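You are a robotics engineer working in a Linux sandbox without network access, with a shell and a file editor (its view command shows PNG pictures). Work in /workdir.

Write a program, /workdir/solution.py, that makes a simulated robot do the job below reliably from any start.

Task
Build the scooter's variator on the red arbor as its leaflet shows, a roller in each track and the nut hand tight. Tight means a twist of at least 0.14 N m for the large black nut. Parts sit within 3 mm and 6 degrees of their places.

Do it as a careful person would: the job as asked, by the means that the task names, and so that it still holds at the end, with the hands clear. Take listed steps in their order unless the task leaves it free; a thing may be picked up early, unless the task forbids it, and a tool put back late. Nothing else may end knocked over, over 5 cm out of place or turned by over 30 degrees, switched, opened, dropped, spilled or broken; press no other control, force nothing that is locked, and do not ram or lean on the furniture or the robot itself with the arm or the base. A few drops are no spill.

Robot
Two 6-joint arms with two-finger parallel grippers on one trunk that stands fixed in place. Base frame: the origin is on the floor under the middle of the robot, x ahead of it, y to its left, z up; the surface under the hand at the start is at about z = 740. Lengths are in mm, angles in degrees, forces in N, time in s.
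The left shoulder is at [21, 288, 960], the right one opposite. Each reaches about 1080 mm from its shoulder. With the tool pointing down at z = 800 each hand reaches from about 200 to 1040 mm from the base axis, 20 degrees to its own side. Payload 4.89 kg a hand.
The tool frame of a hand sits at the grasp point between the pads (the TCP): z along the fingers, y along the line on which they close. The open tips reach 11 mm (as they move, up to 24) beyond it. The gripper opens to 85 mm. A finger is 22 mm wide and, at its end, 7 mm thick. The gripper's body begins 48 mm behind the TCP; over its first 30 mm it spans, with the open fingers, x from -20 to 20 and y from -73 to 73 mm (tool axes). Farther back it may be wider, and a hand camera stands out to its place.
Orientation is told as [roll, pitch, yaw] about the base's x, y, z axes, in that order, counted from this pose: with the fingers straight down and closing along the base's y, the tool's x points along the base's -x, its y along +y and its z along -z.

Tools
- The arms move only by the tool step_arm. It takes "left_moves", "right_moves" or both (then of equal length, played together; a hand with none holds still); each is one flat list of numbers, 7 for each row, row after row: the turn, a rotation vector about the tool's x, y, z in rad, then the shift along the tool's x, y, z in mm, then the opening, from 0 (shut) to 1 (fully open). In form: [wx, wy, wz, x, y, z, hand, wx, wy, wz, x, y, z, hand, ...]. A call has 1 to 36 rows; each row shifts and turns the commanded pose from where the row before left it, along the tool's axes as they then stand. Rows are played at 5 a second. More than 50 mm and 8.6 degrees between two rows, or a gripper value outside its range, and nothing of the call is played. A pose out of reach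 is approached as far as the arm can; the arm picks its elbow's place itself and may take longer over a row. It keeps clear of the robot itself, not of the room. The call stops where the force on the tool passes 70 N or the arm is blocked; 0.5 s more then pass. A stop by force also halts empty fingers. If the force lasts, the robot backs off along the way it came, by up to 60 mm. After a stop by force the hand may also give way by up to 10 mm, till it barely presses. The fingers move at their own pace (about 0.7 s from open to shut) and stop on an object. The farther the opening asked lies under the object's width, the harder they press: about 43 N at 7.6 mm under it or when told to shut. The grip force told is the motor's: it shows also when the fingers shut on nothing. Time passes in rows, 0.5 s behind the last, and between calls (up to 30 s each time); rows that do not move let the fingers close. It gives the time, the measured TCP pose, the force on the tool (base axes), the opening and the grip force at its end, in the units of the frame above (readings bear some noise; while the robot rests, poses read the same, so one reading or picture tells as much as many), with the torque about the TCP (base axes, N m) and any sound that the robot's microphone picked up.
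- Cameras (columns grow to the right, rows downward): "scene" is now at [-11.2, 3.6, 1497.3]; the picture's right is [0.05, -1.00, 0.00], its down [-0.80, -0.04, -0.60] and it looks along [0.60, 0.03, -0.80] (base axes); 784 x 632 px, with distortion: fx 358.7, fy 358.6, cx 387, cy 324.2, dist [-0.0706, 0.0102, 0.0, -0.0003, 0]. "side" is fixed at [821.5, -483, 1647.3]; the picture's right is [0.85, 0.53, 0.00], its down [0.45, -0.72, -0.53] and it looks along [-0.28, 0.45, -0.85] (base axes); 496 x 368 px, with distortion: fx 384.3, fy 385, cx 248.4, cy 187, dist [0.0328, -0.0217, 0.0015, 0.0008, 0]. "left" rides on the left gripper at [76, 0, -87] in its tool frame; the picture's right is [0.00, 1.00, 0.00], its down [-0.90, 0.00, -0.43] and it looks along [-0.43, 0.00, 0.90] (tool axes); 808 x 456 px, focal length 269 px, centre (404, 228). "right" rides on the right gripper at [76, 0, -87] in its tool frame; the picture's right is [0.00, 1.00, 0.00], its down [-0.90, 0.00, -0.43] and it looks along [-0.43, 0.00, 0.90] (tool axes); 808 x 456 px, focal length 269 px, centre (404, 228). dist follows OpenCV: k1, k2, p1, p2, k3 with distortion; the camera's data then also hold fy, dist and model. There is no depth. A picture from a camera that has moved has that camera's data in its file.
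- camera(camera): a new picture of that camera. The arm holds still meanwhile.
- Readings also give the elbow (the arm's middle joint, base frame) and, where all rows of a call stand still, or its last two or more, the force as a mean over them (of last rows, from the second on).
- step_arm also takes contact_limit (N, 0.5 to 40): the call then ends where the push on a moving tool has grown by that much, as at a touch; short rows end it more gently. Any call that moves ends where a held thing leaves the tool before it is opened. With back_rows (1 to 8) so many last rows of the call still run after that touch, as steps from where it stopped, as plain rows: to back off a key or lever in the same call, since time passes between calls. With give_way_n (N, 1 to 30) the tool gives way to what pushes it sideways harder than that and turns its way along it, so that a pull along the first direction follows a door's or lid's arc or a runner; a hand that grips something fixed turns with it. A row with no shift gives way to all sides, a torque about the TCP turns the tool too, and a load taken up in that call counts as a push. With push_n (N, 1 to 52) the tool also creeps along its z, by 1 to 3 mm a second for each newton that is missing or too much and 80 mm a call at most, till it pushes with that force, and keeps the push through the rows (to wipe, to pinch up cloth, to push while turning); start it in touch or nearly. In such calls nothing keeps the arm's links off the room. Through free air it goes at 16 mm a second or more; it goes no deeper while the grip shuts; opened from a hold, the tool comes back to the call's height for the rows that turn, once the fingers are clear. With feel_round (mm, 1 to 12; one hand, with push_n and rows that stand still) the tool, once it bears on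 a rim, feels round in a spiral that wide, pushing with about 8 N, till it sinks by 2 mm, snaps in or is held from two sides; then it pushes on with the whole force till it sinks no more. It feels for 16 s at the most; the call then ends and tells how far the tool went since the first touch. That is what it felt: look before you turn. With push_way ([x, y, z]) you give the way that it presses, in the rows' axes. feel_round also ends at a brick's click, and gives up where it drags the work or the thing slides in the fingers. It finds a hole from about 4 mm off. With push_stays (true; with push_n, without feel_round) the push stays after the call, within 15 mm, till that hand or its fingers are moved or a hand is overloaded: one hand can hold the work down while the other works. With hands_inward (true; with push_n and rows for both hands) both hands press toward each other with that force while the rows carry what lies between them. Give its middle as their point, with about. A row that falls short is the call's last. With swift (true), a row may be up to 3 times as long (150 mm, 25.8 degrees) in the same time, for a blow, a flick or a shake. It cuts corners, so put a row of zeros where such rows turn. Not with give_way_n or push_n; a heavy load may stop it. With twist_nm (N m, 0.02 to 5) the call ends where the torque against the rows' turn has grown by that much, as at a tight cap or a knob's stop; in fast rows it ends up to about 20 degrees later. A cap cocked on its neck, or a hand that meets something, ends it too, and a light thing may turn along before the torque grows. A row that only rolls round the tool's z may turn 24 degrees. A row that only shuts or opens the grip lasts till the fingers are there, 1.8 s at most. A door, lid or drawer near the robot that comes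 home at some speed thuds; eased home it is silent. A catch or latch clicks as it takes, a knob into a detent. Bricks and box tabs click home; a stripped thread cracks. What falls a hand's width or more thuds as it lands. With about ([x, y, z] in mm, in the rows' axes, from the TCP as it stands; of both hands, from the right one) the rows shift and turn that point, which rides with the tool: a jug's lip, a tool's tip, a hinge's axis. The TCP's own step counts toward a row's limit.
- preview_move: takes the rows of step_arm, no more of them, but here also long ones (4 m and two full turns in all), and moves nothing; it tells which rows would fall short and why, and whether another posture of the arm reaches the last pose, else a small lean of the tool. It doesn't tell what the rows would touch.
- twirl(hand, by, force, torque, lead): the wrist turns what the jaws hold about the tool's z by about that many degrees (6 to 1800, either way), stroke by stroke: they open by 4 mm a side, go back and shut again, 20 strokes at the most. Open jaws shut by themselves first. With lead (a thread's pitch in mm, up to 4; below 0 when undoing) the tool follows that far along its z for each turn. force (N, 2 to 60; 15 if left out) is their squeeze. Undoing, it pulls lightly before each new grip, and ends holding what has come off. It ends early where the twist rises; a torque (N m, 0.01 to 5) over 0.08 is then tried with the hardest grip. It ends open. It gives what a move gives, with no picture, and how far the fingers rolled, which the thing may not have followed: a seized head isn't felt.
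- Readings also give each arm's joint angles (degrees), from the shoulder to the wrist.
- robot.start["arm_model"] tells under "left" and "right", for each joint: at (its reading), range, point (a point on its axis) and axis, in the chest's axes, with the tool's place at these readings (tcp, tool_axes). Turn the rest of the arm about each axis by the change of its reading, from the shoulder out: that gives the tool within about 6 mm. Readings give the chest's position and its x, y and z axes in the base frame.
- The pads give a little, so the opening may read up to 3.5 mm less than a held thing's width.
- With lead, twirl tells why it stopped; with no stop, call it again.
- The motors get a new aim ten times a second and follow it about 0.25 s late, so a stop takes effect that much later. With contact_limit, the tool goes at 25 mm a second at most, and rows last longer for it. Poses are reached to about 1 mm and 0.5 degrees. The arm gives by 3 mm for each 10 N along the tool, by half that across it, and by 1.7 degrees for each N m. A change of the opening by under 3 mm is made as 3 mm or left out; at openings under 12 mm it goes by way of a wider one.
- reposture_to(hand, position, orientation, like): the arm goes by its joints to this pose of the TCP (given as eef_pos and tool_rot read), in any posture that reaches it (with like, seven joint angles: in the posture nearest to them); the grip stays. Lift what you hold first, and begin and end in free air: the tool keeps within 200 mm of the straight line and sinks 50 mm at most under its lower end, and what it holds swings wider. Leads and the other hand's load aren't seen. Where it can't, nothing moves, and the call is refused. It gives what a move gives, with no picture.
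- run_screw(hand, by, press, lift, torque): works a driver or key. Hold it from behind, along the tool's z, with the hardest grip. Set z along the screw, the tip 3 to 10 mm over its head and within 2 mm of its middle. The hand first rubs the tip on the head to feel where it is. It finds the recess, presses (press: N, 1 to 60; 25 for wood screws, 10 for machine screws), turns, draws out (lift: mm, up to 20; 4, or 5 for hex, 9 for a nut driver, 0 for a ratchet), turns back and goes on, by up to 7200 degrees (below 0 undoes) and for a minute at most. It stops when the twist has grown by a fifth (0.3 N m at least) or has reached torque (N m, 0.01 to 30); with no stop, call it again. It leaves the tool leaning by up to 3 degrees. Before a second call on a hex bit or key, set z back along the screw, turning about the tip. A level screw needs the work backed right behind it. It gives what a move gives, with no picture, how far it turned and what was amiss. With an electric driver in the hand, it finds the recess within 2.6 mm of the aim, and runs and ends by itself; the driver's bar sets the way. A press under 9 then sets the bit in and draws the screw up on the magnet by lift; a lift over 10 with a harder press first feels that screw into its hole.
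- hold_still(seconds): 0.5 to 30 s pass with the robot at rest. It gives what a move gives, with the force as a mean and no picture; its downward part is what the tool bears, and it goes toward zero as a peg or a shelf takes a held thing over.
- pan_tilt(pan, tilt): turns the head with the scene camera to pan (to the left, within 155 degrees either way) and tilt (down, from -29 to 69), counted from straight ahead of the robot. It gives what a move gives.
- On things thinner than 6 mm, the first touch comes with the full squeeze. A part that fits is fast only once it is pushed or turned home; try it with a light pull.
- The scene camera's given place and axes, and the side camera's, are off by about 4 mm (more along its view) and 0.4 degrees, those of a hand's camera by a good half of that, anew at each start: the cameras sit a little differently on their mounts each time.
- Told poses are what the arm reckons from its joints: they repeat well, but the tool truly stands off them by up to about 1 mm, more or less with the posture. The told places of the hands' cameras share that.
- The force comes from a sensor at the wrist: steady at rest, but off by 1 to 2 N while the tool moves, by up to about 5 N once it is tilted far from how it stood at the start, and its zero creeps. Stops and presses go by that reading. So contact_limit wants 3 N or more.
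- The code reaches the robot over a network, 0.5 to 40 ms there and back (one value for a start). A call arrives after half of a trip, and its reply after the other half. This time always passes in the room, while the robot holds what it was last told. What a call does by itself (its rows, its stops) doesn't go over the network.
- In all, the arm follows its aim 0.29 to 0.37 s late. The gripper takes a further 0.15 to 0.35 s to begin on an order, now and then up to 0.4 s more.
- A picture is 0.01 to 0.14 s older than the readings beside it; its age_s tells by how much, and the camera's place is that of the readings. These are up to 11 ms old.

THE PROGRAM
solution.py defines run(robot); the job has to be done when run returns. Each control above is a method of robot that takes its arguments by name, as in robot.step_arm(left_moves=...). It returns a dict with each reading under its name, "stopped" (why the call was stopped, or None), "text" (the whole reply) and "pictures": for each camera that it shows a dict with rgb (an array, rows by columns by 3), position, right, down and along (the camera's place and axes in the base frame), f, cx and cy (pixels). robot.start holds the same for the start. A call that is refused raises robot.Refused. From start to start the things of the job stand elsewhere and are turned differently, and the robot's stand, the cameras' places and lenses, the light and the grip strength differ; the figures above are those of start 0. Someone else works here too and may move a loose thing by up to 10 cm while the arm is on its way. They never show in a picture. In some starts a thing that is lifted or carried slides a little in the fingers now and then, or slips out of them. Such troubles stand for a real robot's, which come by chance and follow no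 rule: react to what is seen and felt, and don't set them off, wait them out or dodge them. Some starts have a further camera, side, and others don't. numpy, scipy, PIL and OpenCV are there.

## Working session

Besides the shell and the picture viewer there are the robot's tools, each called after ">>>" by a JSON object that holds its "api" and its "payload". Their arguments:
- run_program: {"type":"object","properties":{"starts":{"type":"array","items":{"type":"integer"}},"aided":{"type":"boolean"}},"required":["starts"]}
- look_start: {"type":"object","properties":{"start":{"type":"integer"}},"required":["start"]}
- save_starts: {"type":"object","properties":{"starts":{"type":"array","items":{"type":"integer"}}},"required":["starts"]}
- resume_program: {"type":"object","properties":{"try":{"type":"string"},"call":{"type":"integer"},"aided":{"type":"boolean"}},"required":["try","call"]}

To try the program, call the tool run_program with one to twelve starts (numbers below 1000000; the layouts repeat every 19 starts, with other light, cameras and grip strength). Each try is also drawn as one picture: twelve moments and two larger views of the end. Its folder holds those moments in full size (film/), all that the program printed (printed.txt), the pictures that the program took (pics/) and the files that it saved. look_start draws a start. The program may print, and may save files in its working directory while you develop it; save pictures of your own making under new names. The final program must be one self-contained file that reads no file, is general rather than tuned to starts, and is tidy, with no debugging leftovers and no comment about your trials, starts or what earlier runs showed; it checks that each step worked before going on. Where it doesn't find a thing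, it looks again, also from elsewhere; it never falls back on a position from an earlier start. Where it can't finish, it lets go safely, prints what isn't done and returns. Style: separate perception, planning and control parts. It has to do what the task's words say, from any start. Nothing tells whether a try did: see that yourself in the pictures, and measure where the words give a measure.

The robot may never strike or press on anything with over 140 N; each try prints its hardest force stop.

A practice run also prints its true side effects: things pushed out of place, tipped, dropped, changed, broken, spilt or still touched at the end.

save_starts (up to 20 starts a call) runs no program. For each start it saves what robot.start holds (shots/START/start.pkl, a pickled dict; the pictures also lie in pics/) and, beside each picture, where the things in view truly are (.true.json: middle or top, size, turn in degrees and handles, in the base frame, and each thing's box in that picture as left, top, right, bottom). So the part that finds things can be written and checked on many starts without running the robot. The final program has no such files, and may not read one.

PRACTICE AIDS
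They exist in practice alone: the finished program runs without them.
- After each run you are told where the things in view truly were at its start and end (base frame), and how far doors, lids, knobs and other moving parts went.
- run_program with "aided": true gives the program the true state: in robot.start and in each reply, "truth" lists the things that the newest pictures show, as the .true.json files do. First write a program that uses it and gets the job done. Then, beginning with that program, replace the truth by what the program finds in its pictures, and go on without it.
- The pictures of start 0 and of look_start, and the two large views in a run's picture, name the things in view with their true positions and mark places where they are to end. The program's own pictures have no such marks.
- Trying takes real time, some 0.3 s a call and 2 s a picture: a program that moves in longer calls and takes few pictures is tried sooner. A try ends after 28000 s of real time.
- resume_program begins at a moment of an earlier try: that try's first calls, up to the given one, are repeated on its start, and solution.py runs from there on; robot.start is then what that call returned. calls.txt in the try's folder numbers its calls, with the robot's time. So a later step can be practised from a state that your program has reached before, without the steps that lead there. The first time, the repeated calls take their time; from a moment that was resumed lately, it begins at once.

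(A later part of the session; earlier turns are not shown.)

```bash
cd /workdir; cat > explore_head.py <<'EOF'
import numpy as np, cv2, json, pickle, time
from scipy.spatial.transform import Rotation as Rot
R0=np.diag([-1.,1.,-1.])
def rpy2R(r): return Rot.from_euler('xyz',r,degrees=True).as_matrix()@R0
def R2rpy(R): return Rot.from_matrix(R@R0.T).as_euler('xyz',degrees=True)
CAM=np.array([76.,0,-87])
class Arm:
    def __init__(s,robot,side):
        s.r=robot;s.side=side;s.last=robot.start;s.open=min(1.0,robot.start[side+'_grip_width']/85)
    @property
    def p(s): return np.array(s.last[s.side+'_eef_pos'],float)
    @property
    def R(s): return rpy2R(s.last[s.side+'_tool_rot'])
    def g(s,k): return s.last[s.side+'_'+k]
    def step(s,rows,**kw):
        s.last=s.r.step_arm(**{s.side+'_moves':[float(v) for r in rows for v in r]},**kw)
        return s.last
    def move(s,p,R=None,opening=None,mm=45,deg=8,**kw):
        if opening is not None: s.open=opening
        p0,Ra=s.p,s.R
        if R is None: R=Ra
        p=np.array(p,float)
        w=Rot.from_matrix(Ra.T@R).as_rotvec()
        n=int(max(1,np.ceil(np.linalg.norm(p-p0)/mm),np.ceil(np.degrees(np.linalg.norm(w))/deg)))
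        rows=[]
        for i in range(n):
            Ri=Ra@Rot.from_rotvec(w*i/n).as_matrix()
            rows.append([*(w/n),*(Ri.T@(p-p0)/n),s.open])
        for k in range(0,n,36):
            s.step(rows[k:k+36],**kw)
            if s.last['stopped']: break
        print(s.side,'move',np.round(p,1),np.round(R2rpy(R),1),'->',s.g('eef_pos'),s.g('tool_rot'),s.g('force'),s.g('grip_width'),s.last['stopped'],s.last['clock'])
        return s.last
    def cam_to(s,target,R,dist,**kw):
        along=R@np.array([-0.43,0,0.903])
        return s.move(np.array(target)-along*dist-R@CAM,R,**kw)
    def pic(s):
        return s.r.camera(camera=s.side)
EOF
cat explore_head.py > solution.py; cat >> solution.py <<'EOF'
def run(robot):
    print([m for m in dir(robot) if not m.startswith('_')])
    L=Arm(robot,'left');Rr=Arm(robot,'right')
    r=Rr.move([450,-450,1130])
    print(r['text']); print(r.keys(), r['pictures'].keys())
    R=rpy2R([0,-32.5,0])
    b=np.array([800,0,745.]);up=np.array([158,0,255.])/300
    L.move([600,100,1100],R)
    for h in (270,190,115):
        for y in ((120,-20,-160) if h!=190 else (-160,-20,120)):
            L.cam_to(b+up*h+[0,y,0],R,165)
            r=L.pic()
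    print(r['text']); print(r.keys(), r['pictures'].keys())
    L.cam_to(b+up*230+[0,-20,0],R,300)
    L.pic()
EOF
```

```text
(no output)
```

>>> {"api": "run_program", "payload": {"starts": [0], "aided": true}}

```text
start 0: the program ran to its end; ended at 20 s after 22 calls; force stops 0; side effects: none; picture: runs/002_start0/film.png
truly, at the start (base frame, mm): vaned pulley face middle [429.0, 74.0, 757.0], turned -81.0 degrees; ribbed roller cup middle [426.0, 348.0, 760.0], turned 135.0 degrees; notched ramp plate middle [696.0, 192.0, 746.0], turned 163.0 degrees; starter gear middle [843.0, 303.0, 745.0], turned 98.0 degrees; wide copper shim middle [719.0, -186.0, 760.0], turned -94.0 degrees; steel drive sleeve middle [719.0, -81.0, 755.0], turned 23.0 degrees; gold washer middle [711.0, -289.0, 760.0], turned -94.0 degrees; blue roller weight middle [542.0, -177.0, 759.0], turned -4.0 degrees; blue roller weight middle [536.0, -247.0, 759.0], turned -4.0 degrees; blue roller weight middle [531.0, -317.0, 759.0], turned -4.0 degrees; blue roller weight middle [592.0, -181.0, 759.0], turned -4.0 degrees; blue roller weight middle [586.0, -251.0, 759.0], turned -4.0 degrees; blue roller weight middle [581.0, -321.0, 759.0], turned -4.0 degrees; cream slide piece middle [584.0, 117.0, 749.0], turned 85.0 degrees; cream slide piece middle [671.0, -226.0, 759.0], turned -50.0 degrees; cream slide piece middle [699.0, 6.0, 749.0], turned 27.0 degrees
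truly, at the end (base frame, mm): vaned pulley face middle [429.0, 74.0, 757.0], turned -81.0 degrees; ribbed roller cup middle [426.0, 348.0, 760.0], turned 135.0 degrees; notched ramp plate middle [696.0, 192.0, 746.0], turned 163.0 degrees; starter gear middle [843.0, 303.0, 745.0], turned 98.0 degrees; wide copper shim middle [719.0, -186.0, 760.0], turned -94.0 degrees; steel drive sleeve middle [719.0, -81.0, 755.0], turned 23.0 degrees; gold washer middle [711.0, -289.0, 760.0], turned -94.0 degrees; blue roller weight middle [542.0, -177.0, 759.0], turned -4.0 degrees; blue roller weight middle [536.0, -247.0, 759.0], turned -4.0 degrees; blue roller weight middle [531.0, -317.0, 759.0], turned -4.0 degrees; blue roller weight middle [592.0, -181.0, 759.0], turned -4.0 degrees; blue roller weight middle [586.0, -251.0, 759.0], turned -4.0 degrees; blue roller weight middle [581.0, -321.0, 759.0], turned -4.0 degrees; cream slide piece middle [584.0, 117.0, 749.0], turned 85.0 degrees; cream slide piece middle [671.0, -226.0, 759.0], turned -50.0 degrees; cream slide piece middle [699.0, 6.0, 749.0], turned 27.0 degrees
left_elbow: [110.2, 398.1, 1381.0]
right_eef_pos: [449.8, -449.4, 1130.4]
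right_tool_rot: [0.3, -0.1, 0.0]
right_force: [0.7, -0.1, 0.5]
right_wrist_torque: [0.01, 0.14, -0.01]
right_grip_width: 85.1
right_grip_force: 0.1
right_joint angles: [-24.6, -17.1, 0.0, 106.2, 89.1, 89.6, -24.6]
right_elbow: [-51.0, -361.1, 1366.0]
right joints allow a turn about the tool's z of: [200.0, -150.0]
chest position: [0.1, -0.1, 960.0]
chest axes: [[1.0, -0.0001, 0.0], [0.0001, 1.0, 0.0], [0.0, 0.0, 1.0]]
head pan, tilt: [2.7, 53.0]
dict_keys(['stopped', 'text', 'clock', 'left_eef_pos', 'left_tool_rot', 'left_force', 'left_wrist_torque', 'left_grip_width', 'left_grip_force', 'left_joint angles', 'left_elbow', 'right_eef_pos', 'right_tool_rot', 'right_force', 'right_wrist_torque', 'right_grip_width', 'right_grip_force', 'right_joint angles', 'right_elbow', "right joints allow a turn about the tool's z of", 'chest position', 'chest axes', 'head pan, tilt', 'truth', 'pictures']) dict_keys([])
left move [ 600.  100. 1100.] [  0.  -32.5   0. ] -> [600.0, 99.9, 1100.3] [-0.2, -32.4, 0.0] [-1.6, -1.6, -1.6] 85.1 None 3.3
left move [ 913.1  120.  1029.5] [  0.  -32.5   0. ] -> [912.9, 120.6, 1030.1] [0.1, -32.3, 0.0] [-2.1, -2.1, -0.9] 85.1 None 5.5
left move [ 913.1  -20.  1029.5] [  0.  -32.5   0. ] -> [912.9, -20.6, 1029.1] [0.2, -32.5, 0.0] [-2.3, -1.5, -1.2] 85.1 None 7.0
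left move [ 913.1 -160.  1029.5] [  0.  -32.5   0. ] -> [912.6, -89.4, 1029.0] [0.0, -32.9, 0.0] [-1.7, -1.5, -1.2] 85.1 None 8.2
left move [ 871.  -160.   961.5] [  0.  -32.5   0. ] -> [871.5, -159.7, 962.7] [-0.1, -32.8, 0.1] [-1.7, -1.7, -0.8] 85.1 None 9.5
left move [871.  -20.  961.5] [  0.  -32.5   0. ] -> [871.8, -21.0, 960.3] [0.0, -32.3, 0.1] [-2.1, -1.5, -1.5] 85.1 None 11.8
left move [871.  120.  961.5] [  0.  -32.5   0. ] -> [870.4, 119.9, 962.3] [-0.2, -32.4, 0.1] [-1.1, -2.1, -1.1] 85.1 None 13.2
left move [831.5 120.  897.7] [  0.  -32.5   0. ] -> [832.2, 121.7, 897.1] [-0.1, -32.3, 0.1] [-1.6, -2.5, -1.4] 85.1 None 15.1
left move [831.5 -20.  897.7] [  0.  -32.5   0. ] -> [830.4, -20.3, 896.1] [0.3, -32.6, -0.5] [-1.2, -1.5, -1.5] 85.1 None 16.8
left move [ 831.5 -160.   897.7] [  0.  -32.5   0. ] -> [831.8, -159.9, 898.8] [-0.1, -32.4, 0.4] [-1.0, -1.8, -1.5] 85.1 None 18.4
taken
dict_keys(['stopped', 'text', 'taken', 'truth', 'pictures']) dict_keys(['left'])
left move [ 777.6  -20.  1067.1] [  0.  -32.5   0. ] -> [778.1, -19.7, 1066.7] [-0.2, -32.6, 0.0] [-1.4, -1.9, -1.4] 85.1 None 20.3
```

```bash
cd /workdir; ls -R runs/002_start0 | head -80; head -20 runs/002_start0/printed.txt; head -30 runs/002_start0/calls.txt | cut -c1-200
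```

```text
runs/002_start0:
calls.txt
film
film.png
pics
printed.txt
solution.py

runs/002_start0/film:
00_0s.png
01_0s.png
02_6s.png
03_6s.png
04_6s.png
05_12s.png
06_12s.png
07_17s.png
08_17s.png
09_17s.png
10_20s.png
11_20s.png

runs/002_start0/pics:
000_left.json
000_left.png
000_right.json
000_right.png
000_scene.json
000_scene.png
000_side.json
000_side.png
005_left.json
005_left.png
007_left.json
007_left.png
009_left.json
009_left.png
011_left.json
011_left.png
014_left.json
014_left.png
016_left.json
016_left.png
018_left.json
018_left.png
021_left.json
021_left.png
023_left.json
023_left.png
025_left.json
025_left.png
['Refused', 'start']
right move [ 450. -450. 1130.] [0.1 0.  0. ] -> [449.8, -449.4, 1130.4] [0.3, -0.1, 0.0] [0.7, -0.1, 0.5] 85.1 None 1.7
clock: 1.7
left_eef_pos: [543.6, 136.1, 1100.0]
left_tool_rot: [-0.1, 0.0, 0.0]
left_force: [0.0, -0.3, -0.1]
left_wrist_torque: [0.04, 0.0, 0.01]
left_grip_width: 85.1
left_grip_force: 0.2
left_joint angles: [16.6, 7.4, 0.0, 88.4, 95.8, 89.9, 16.6]
left_elbow: [110.2, 398.1, 1381.0]
right_eef_pos: [449.8, -449.4, 1130.4]
right_tool_rot: [0.3, -0.1, 0.0]
right_force: [0.7, -0.1, 0.5]
right_wrist_torque: [0.01, 0.14, -0.01]
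right_grip_width: 85.1
right_grip_force: 0.1
right_joint angles: [-24.6, -17.1, 0.0, 106.2, 89.1, 89.6, -24.6]
right_elbow: [-51.0, -361.1, 1366.0]
right joints allow a turn about the tool's z of: [200.0, -150.0]
1 1.7 s step_arm
2 3.3 s step_arm
3 5.5 s step_arm
4 5.5 s camera
5 7.0 s step_arm
6 7.0 s camera
7 8.2 s step_arm
8 8.3 s camera
9 9.5 s step_arm
10 9.5 s camera
11 11.8 s step_arm
12 11.8 s camera
13 13.2 s step_arm
14 13.2 s camera
15 15.1 s step_arm
16 15.2 s camera
17 16.8 s step_arm
18 16.9 s camera
19 18.4 s step_arm
20 18.5 s camera
21 20.3 s step_arm
22 20.3 s camera
```

```bash
cd /workdir; python3 -c "
import cv2,numpy as np
d='runs/002_start0/pics/'
f=lambda n:cv2.imread(d+'%03d_left.png'%n)[::-1,::-1]
cv2.imwrite('tmp/a.png',cv2.resize(f(25),None,fx=2,fy=2,interpolation=cv2.INTER_CUBIC))
cv2.imwrite('tmp/b.png',cv2.resize(f(14),None,fx=2,fy=2,interpolation=cv2.INTER_CUBIC))
"
```

```text
(no output)
```

View /workdir/tmp/b.png

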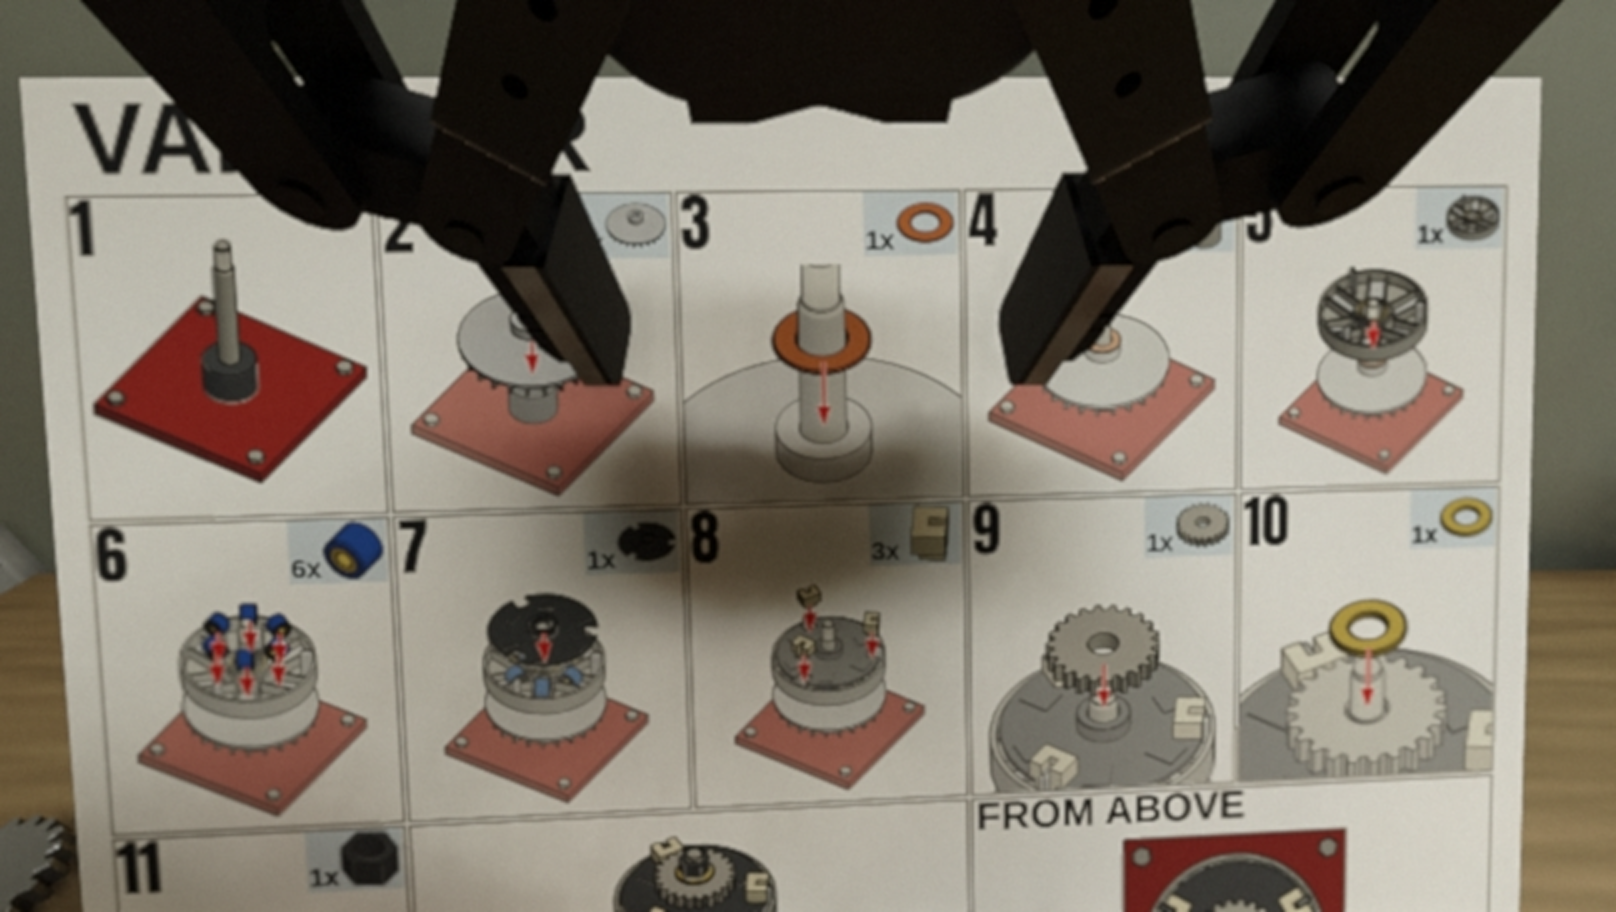

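```bash
cd /workdir; python3 -c "
import cv2,numpy as np
d='runs/002_start0/pics/'
f=lambda n:cv2.imread(d+'%03d_left.png'%n)[::-1,::-1]
up=lambda im,k:cv2.resize(im,None,fx=k,fy=k,interpolation=cv2.INTER_CUBIC)
a=up(f(7)[200:456,20:780],2)
b=up(f(21)[200:456,20:780],2)
cv2.imwrite('tmp/a.png',np.vstack([a,b]))
"
```

```text
(no output)
```

View /workdir/tmp/a.png

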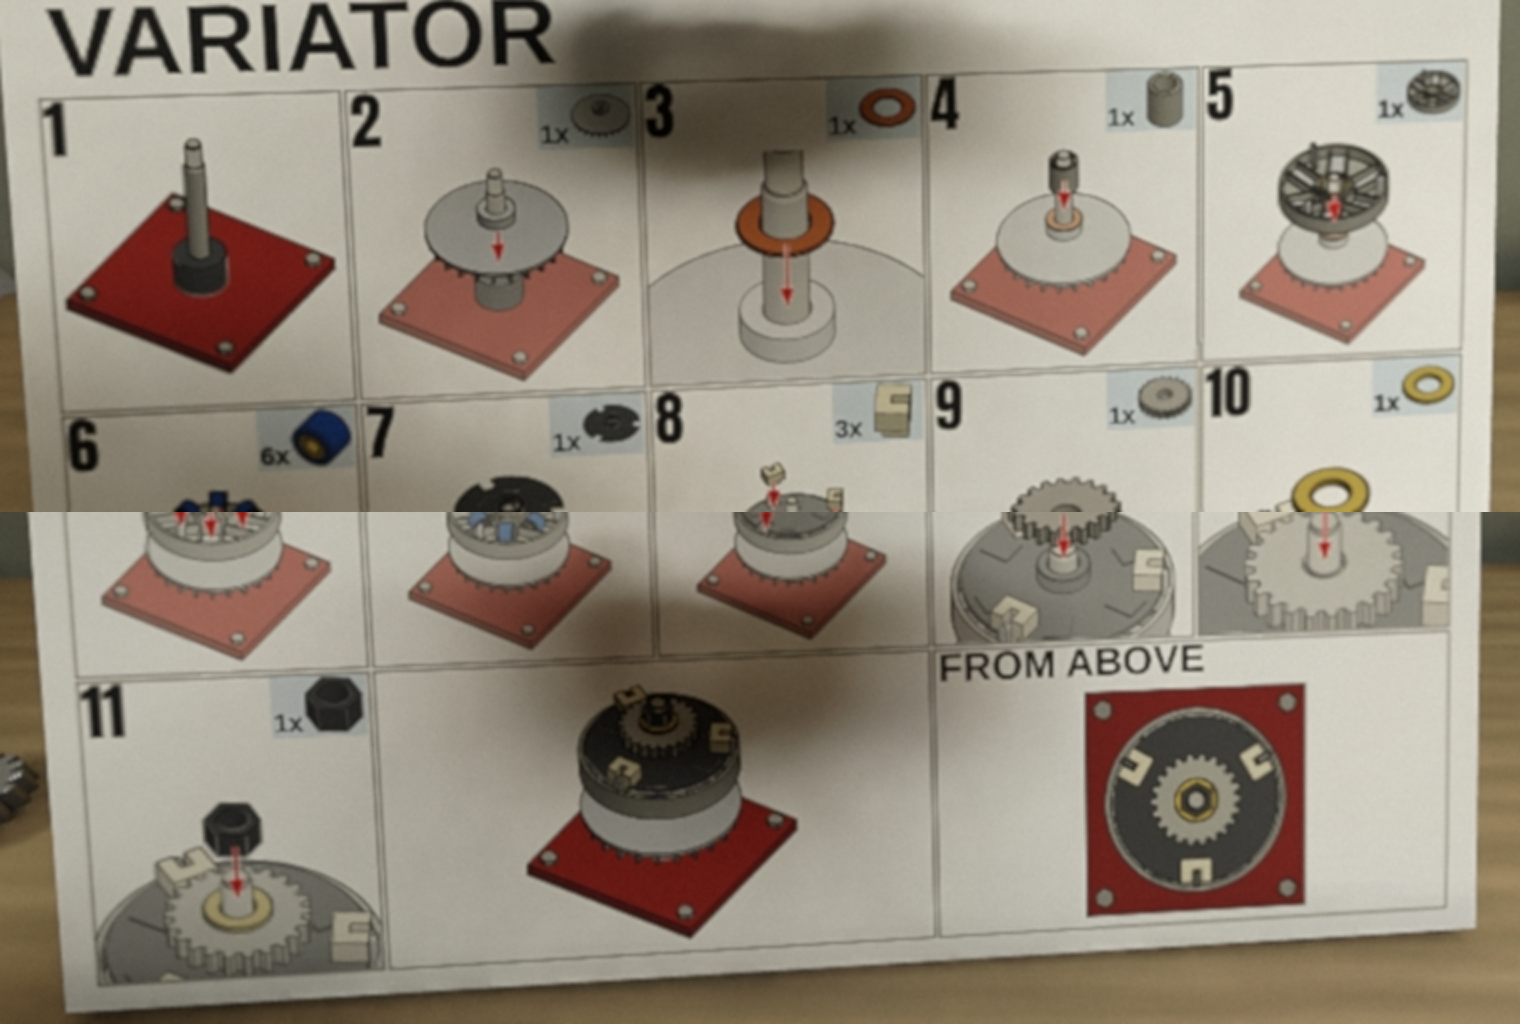

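```bash
cd /workdir; cat explore_head.py > solution.py; cat >> solution.py <<'EOF'
def run(robot):
    L=Arm(robot,'left');Rr=Arm(robot,'right')
    Rr.move([450,-450,1130])
    def shots(A,name,t,views):
        for (pitch,yaw,dist) in views:
            R=Rot.from_euler('z',yaw,degrees=True).as_matrix()@rpy2R([0,pitch,0])
            A.cam_to(t,R,dist)
            A.step([[0,0,0,0,0,0,A.open]]*2)
            r=A.pic()
            pickle.dump(r,open('%s_%d_%d.pkl'%(name,pitch,yaw),'wb'))
    L.move([450,300,950])
    shots(L,'cup',[426,348,775],[(25,0,150),(0,0,160),(-30,0,150),(-30,-60,150)])
    L.move([450,200,950],rpy2R([0,0,0]))
    shots(L,'face',[429,74,770],[(25,0,150),(-15,0,150),(-40,0,160)])
    L.move([500,200,950],rpy2R([0,0,0]))
    shots(L,'slide',[584,117,749],[(25,0,150),(0,0,140),(-30,0,140)])
    L.move([600,200,950],rpy2R([0,0,0]))
    shots(L,'plate',[696,192,749],[(25,0,150),(0,0,140),(-30,0,140)])
    L.move([700,300,950],rpy2R([0,0,0]))
    shots(L,'gear',[843,303,749],[(25,0,150),(0,0,140),(-30,0,140)])
    L.move([600,200,1000],rpy2R([0,0,0]))
    shots(L,'arbor',[588,-8,830],[(25,0,190),(0,0,190),(-30,0,190),(-30,-60,190)])
    L.move([500,400,1050],rpy2R([0,0,0]))
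    Rr.move([550,-250,950])
    shots(Rr,'roller',[560,-250,759],[(25,0,150),(0,0,140),(-30,0,140),(-30,60,140)])
    Rr.move([600,-250,950],rpy2R([0,0,0]))
    shots(Rr,'shim',[719,-186,759],[(25,0,150),(0,0,140),(-30,0,150)])
    shots(Rr,'washer',[711,-289,759],[(-30,0,150),(0,0,140)])
    Rr.move([600,-250,950],rpy2R([0,0,0]))
EOF
```

```text
(no output)
```

>>> {"api": "run_program", "payload": {"starts": [0], "aided": true}}

```text
start 0: the program ran to its end; ended at 98 s after 98 calls; force stops 0; side effects: none; picture: runs/003_start0/film.png
truly, at the start (base frame, mm): vaned pulley face middle [429.0, 74.0, 757.0], turned -81.0 degrees; ribbed roller cup middle [426.0, 348.0, 760.0], turned 135.0 degrees; notched ramp plate middle [696.0, 192.0, 746.0], turned 163.0 degrees; starter gear middle [843.0, 303.0, 745.0], turned 98.0 degrees; wide copper shim middle [719.0, -186.0, 760.0], turned -94.0 degrees; steel drive sleeve middle [719.0, -81.0, 755.0], turned 23.0 degrees; gold washer middle [711.0, -289.0, 760.0], turned -94.0 degrees; blue roller weight middle [542.0, -177.0, 759.0], turned -4.0 degrees; blue roller weight middle [536.0, -247.0, 759.0], turned -4.0 degrees; blue roller weight middle [531.0, -317.0, 759.0], turned -4.0 degrees; blue roller weight middle [592.0, -181.0, 759.0], turned -4.0 degrees; blue roller weight middle [586.0, -251.0, 759.0], turned -4.0 degrees; blue roller weight middle [581.0, -321.0, 759.0], turned -4.0 degrees; cream slide piece middle [584.0, 117.0, 749.0], turned 85.0 degrees; cream slide piece middle [671.0, -226.0, 759.0], turned -50.0 degrees; cream slide piece middle [699.0, 6.0, 749.0], turned 27.0 degrees
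truly, at the end (base frame, mm): vaned pulley face middle [429.0, 74.0, 757.0], turned -81.0 degrees; ribbed roller cup middle [426.0, 348.0, 760.0], turned 135.0 degrees; notched ramp plate middle [696.0, 192.0, 746.0], turned 163.0 degrees; starter gear middle [843.0, 303.0, 745.0], turned 98.0 degrees; wide copper shim middle [719.0, -186.0, 760.0], turned -94.0 degrees; steel drive sleeve middle [719.0, -81.0, 755.0], turned 23.0 degrees; gold washer middle [711.0, -289.0, 760.0], turned -94.0 degrees; blue roller weight middle [542.0, -177.0, 759.0], turned -4.0 degrees; blue roller weight middle [536.0, -247.0, 759.0], turned -4.0 degrees; blue roller weight middle [531.0, -317.0, 759.0], turned -4.0 degrees; blue roller weight middle [592.0, -181.0, 759.0], turned -4.0 degrees; blue roller weight middle [586.0, -251.0, 759.0], turned -4.0 degrees; blue roller weight middle [581.0, -321.0, 759.0], turned -4.0 degrees; cream slide piece middle [584.0, 117.0, 749.0], turned 85.0 degrees; cream slide piece middle [671.0, -226.0, 759.0], turned -50.0 degrees; cream slide piece middle [699.0, 6.0, 749.0], turned 27.0 degrees
 25.  0.] -> [867.1, 303.6, 792.8] [0.3, 23.9, 0.1] [0.8, -0.2, 0.8] 85.1 None 45.4
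left move [858.8 303.  788.4] [0. 0. 0.] -> [858.6, 303.7, 788.1] [0.0, 0.3, 0.1] [0.2, 0.6, 0.4] 85.1 None 47.8
left move [837. 303. 791.] [  0. -30.   0.] -> [837.0, 302.9, 791.8] [-0.1, -30.4, 0.2] [-1.7, -1.7, -1.4] 85.1 None 50.3
left move [ 600.  200. 1000.] [0. 0. 0.] -> [600.1, 200.2, 1000.5] [0.3, -0.1, 0.1] [0.5, -0.1, 0.1] 85.1 None 53.5
left move [618.6  -8.  909.1] [ 0. 25.  0.] -> [617.3, -9.4, 909.1] [-0.2, 25.1, -0.3] [1.3, 0.1, 1.1] 85.1 None 55.4
left move [582.3  -8.  914.6] [0. 0. 0.] -> [582.5, -7.3, 915.2] [-0.1, 0.3, -0.1] [0.2, 0.4, -0.2] 85.1 None 57.9
left move [540.8  -8.  900.4] [  0. -30.   0.] -> [540.5, -8.7, 900.0] [0.4, -30.2, -0.4] [-1.3, -2.0, -1.1] 85.1 None 60.3
left move [564.4  32.9 900.4] [  0. -30. -60.] -> [563.9, 32.8, 900.9] [0.3, -30.4, -60.0] [0.8, -2.0, 0.3] 85.1 None 63.7
left move [ 500.  400. 1050.] [0. 0. 0.] -> [500.2, 400.3, 1049.8] [-0.1, 0.3, 0.0] [-0.5, -0.4, 0.0] 85.1 None 67.3
right move [ 550. -250.  950.] [ 0.3 -0.1  0. ] -> [549.1, -250.7, 948.7] [-0.1, 0.2, 0.0] [0.8, 0.1, 0.2] 85.1 None 69.3
right move [ 590.9 -250.   798.1] [ 0. 25.  0.] -> [591.5, -250.4, 798.2] [0.3, 24.9, 0.1] [0.0, 2.1, 0.1] 85.1 None 70.8
right move [ 575.8 -250.   798.4] [0. 0. 0.] -> [576.6, -250.0, 798.6] [-0.1, 0.2, 0.0] [0.7, 0.8, 0.2] 85.1 None 73.2
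right move [ 554. -250.  801.] [  0. -30.   0.] -> [553.6, -250.0, 801.3] [-0.1, -30.1, 0.1] [1.9, -2.3, 0.1] 85.1 None 75.7
right move [ 557.  -255.2  801. ] [  0. -30.  60.] -> [557.1, -255.5, 800.9] [-0.5, -30.2, 60.3] [1.4, -0.9, -1.8] 85.1 None 79.0
right move [ 600. -250.  950.] [0. 0. 0.] -> [600.2, -250.0, 950.2] [0.0, 0.2, 0.2] [0.8, 0.4, 0.3] 85.1 None 82.5
right move [ 749.9 -186.   798.1] [ 0. 25.  0.] -> [750.6, -186.0, 797.9] [0.3, 25.0, 0.0] [-0.2, 2.5, 0.0] 85.1 None 85.0
right move [ 734.8 -186.   798.4] [0. 0. 0.] -> [734.3, -185.8, 798.6] [-0.1, 0.1, -0.1] [1.0, 0.4, 0.3] 85.1 None 88.3
right move [ 704.7 -186.   806.7] [  0. -30.   0.] -> [704.9, -185.8, 806.8] [0.1, -30.0, -0.1] [2.1, -2.0, 0.1] 85.1 None 90.8
right move [ 696.7 -289.   806.7] [  0. -30.   0.] -> [696.2, -289.1, 806.2] [0.2, -30.1, 0.0] [1.9, -2.3, 0.2] 85.1 None 93.0
right move [ 726.8 -289.   798.4] [0. 0. 0.] -> [727.2, -288.9, 798.5] [0.0, -0.1, 0.0] [0.8, 0.4, 0.0] 85.1 None 95.6
right move [ 600. -250.  950.] [0. 0. 0.] -> [599.4, -250.2, 950.2] [-0.1, -0.3, 0.0] [0.6, 0.1, -0.1] 85.1 None 98.3
```

```bash
cd /workdir
cat > mont.py <<'EOF'
import pickle,cv2,numpy as np
def crop(im,cx,cy,w,h,k):
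    M=np.array([[k,0,-(cx-w/2)*k],[0,k,-(cy-h/2)*k]],float)
    return cv2.warpAffine(im,M,(int(w*k),int(h*k)),flags=cv2.INTER_CUBIC)
def grid(ims,n):
    h=max(i.shape[0] for i in ims);w=max(i.shape[1] for i in ims)
    ims=[cv2.copyMakeBorder(i if i.ndim==3 else cv2.cvtColor(i,cv2.COLOR_GRAY2BGR),0,h-i.shape[0],0,w-i.shape[1],0) for i in ims]
    while len(ims)%n: ims.append(ims[0]*0)
    return np.vstack([np.hstack(ims[i:i+n]) for i in range(0,len(ims),n)])
def load(f):
    r=pickle.load(open(f,'rb'));return list(r['pictures'].values())[0]
def gam(im,g=0.7): return (255*(im/255.)**g).astype(np.uint8)
EOF
python3 -c "
from mont import *
d='runs/003_start0/'
ims=[gam(crop(load(d+n+'.pkl')['rgb'][::-1,::-1,::-1].copy(),404,228,260,240,3)) for n in ['cup_25_0','cup_0_0','cup_-30_0','cup_-30_-60']]
cv2.imwrite('tmp/a.png',grid(ims,2))
"
```

```text
(no output)
```

View /workdir/tmp/a.png

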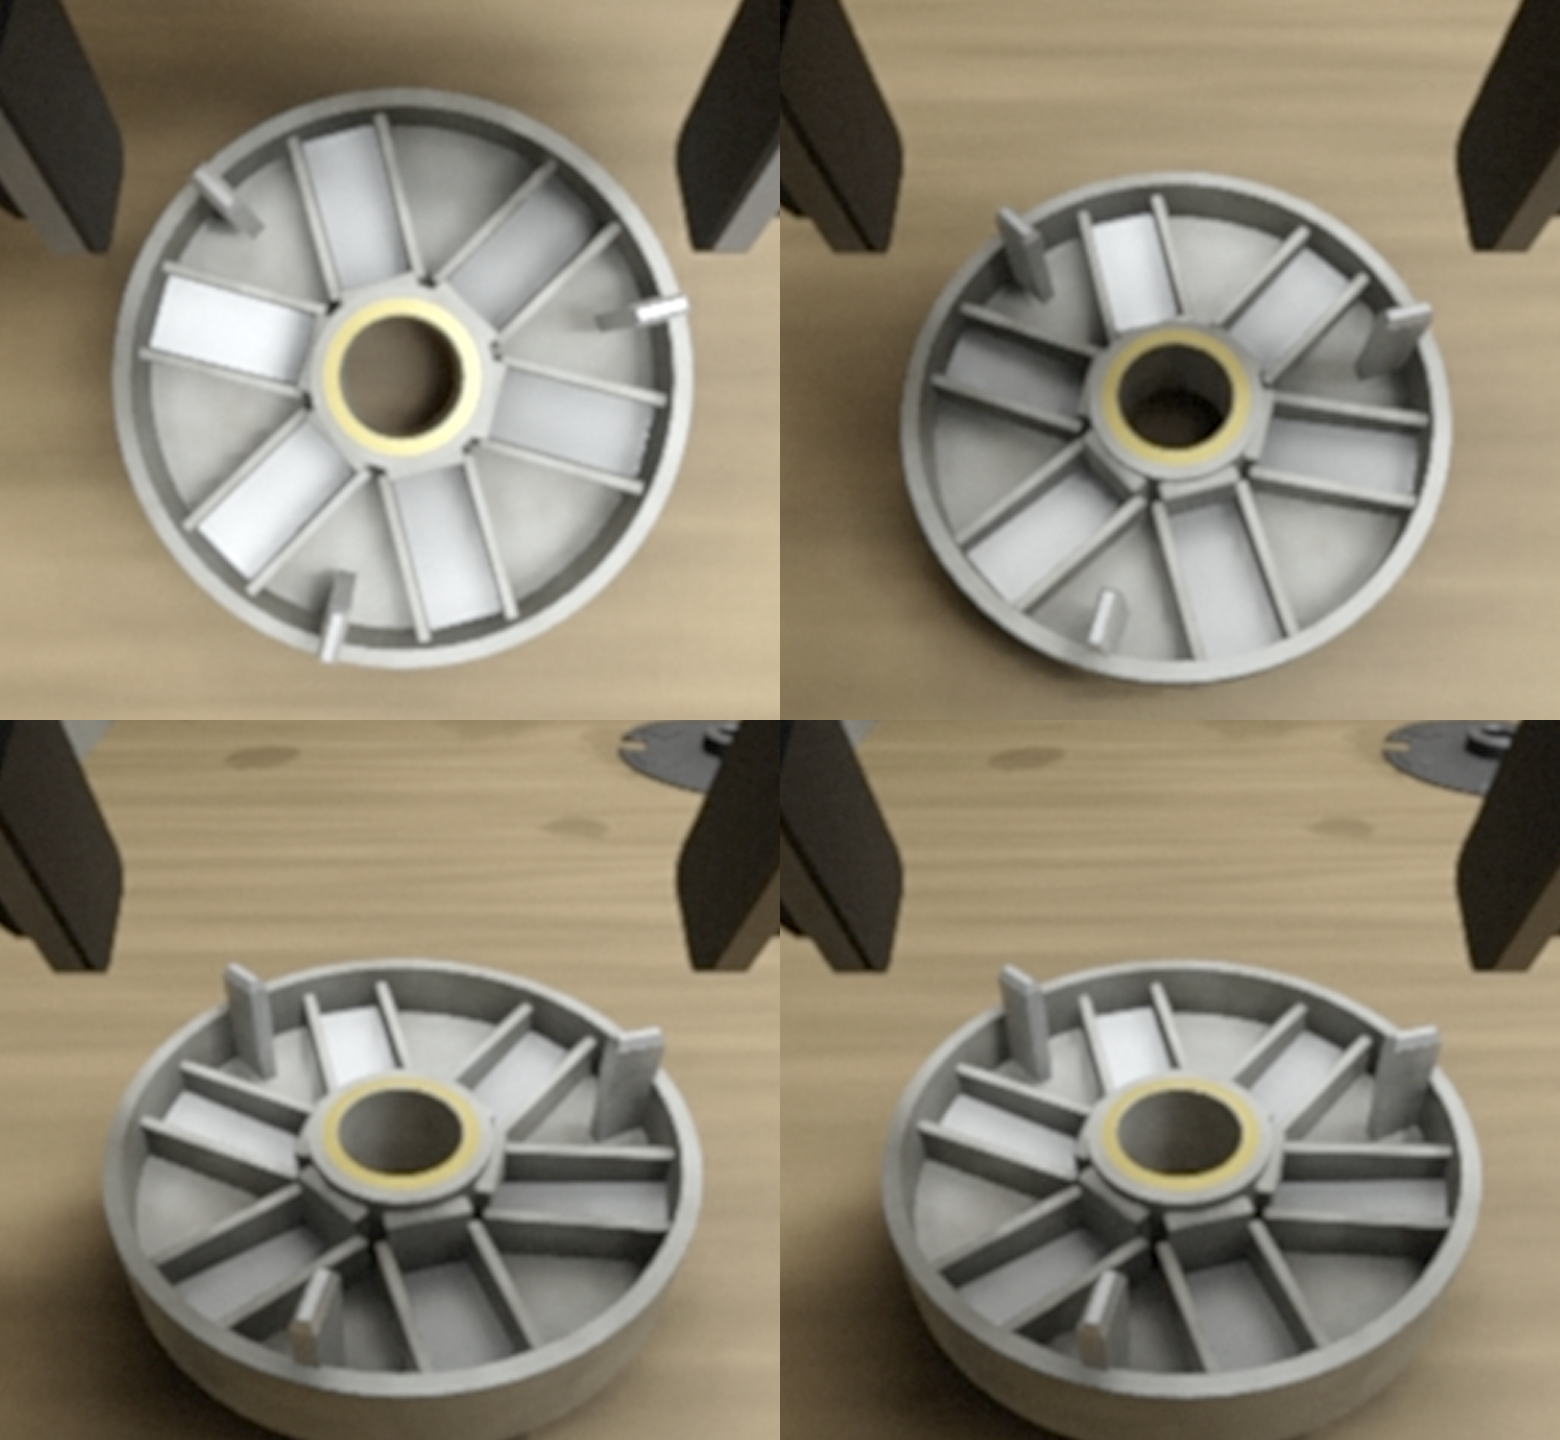

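```bash
cd /workdir; head -22 runs/003_start0/printed.txt | cut -c1-170 | sed -n 4,9p; python3 -c "
from mont import *
d='runs/003_start0/'
ims=[gam(crop(load(d+n+'.pkl')['rgb'][::-1,::-1,::-1].copy(),404,228,250,220,2.1)) for n in ['face_25_0','face_-15_0','face_-40_0','plate_25_0','plate_0_0','plate_-30_0','arbor_25_0','arbor_-30_0','arbor_-30_-60']]
cv2.imwrite('tmp/a.png',grid(ims,3))
ims=[gam(crop(load(d+n+'.pkl')['rgb'][::-1,::-1,::-1].copy(),404,228,100,90,4)) for n in ['slide_25_0','slide_0_0','slide_-30_0','gear_0_0','roller_25_0','roller_-30_0','roller_-30_60','washer_-30_0','shim_25_0','shim_0_0','shim_-30_0','washer_0_0']]
cv2.imwrite('tmp/b.png',grid(ims,4))
"
```

```text
left move [433.2 348.  832.5] [0. 0. 0.] -> [433.4, 347.4, 833.0] [-0.2, -0.1, -0.1] [0.1, -0.1, -0.1] 85.1 None 7.7
left move [411.7 348.  822.7] [  0. -30.   0.] -> [416.4, 348.0, 825.3] [0.3, -23.0, -0.1] [-0.8, -1.2, -0.5] 85.1 None 10.2
left move [418.9 360.4 822.7] [  0. -30. -60.] -> [416.7, 348.4, 825.1] [-0.2, -23.0, -1.2] [-0.5, -0.8, -0.2] 85.1 None 12.0
left move [450. 200. 950.] [0. 0. 0.] -> [449.6, 199.5, 950.3] [0.3, -0.1, 0.0] [-0.3, 0.7, -0.7] 85.1 None 14.7
left move [459.9  74.  809.1] [ 0. 25.  0.] -> [460.9, 73.8, 808.9] [-0.1, 25.1, 0.0] [0.6, 0.3, 1.2] 85.1 None 16.3
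left move [427.6  74.  819.8] [  0. -15.   0.] -> [427.1, 74.4, 819.9] [0.1, -15.0, 0.0] [-0.6, -0.8, -0.6] 85.1 None 19.1
```

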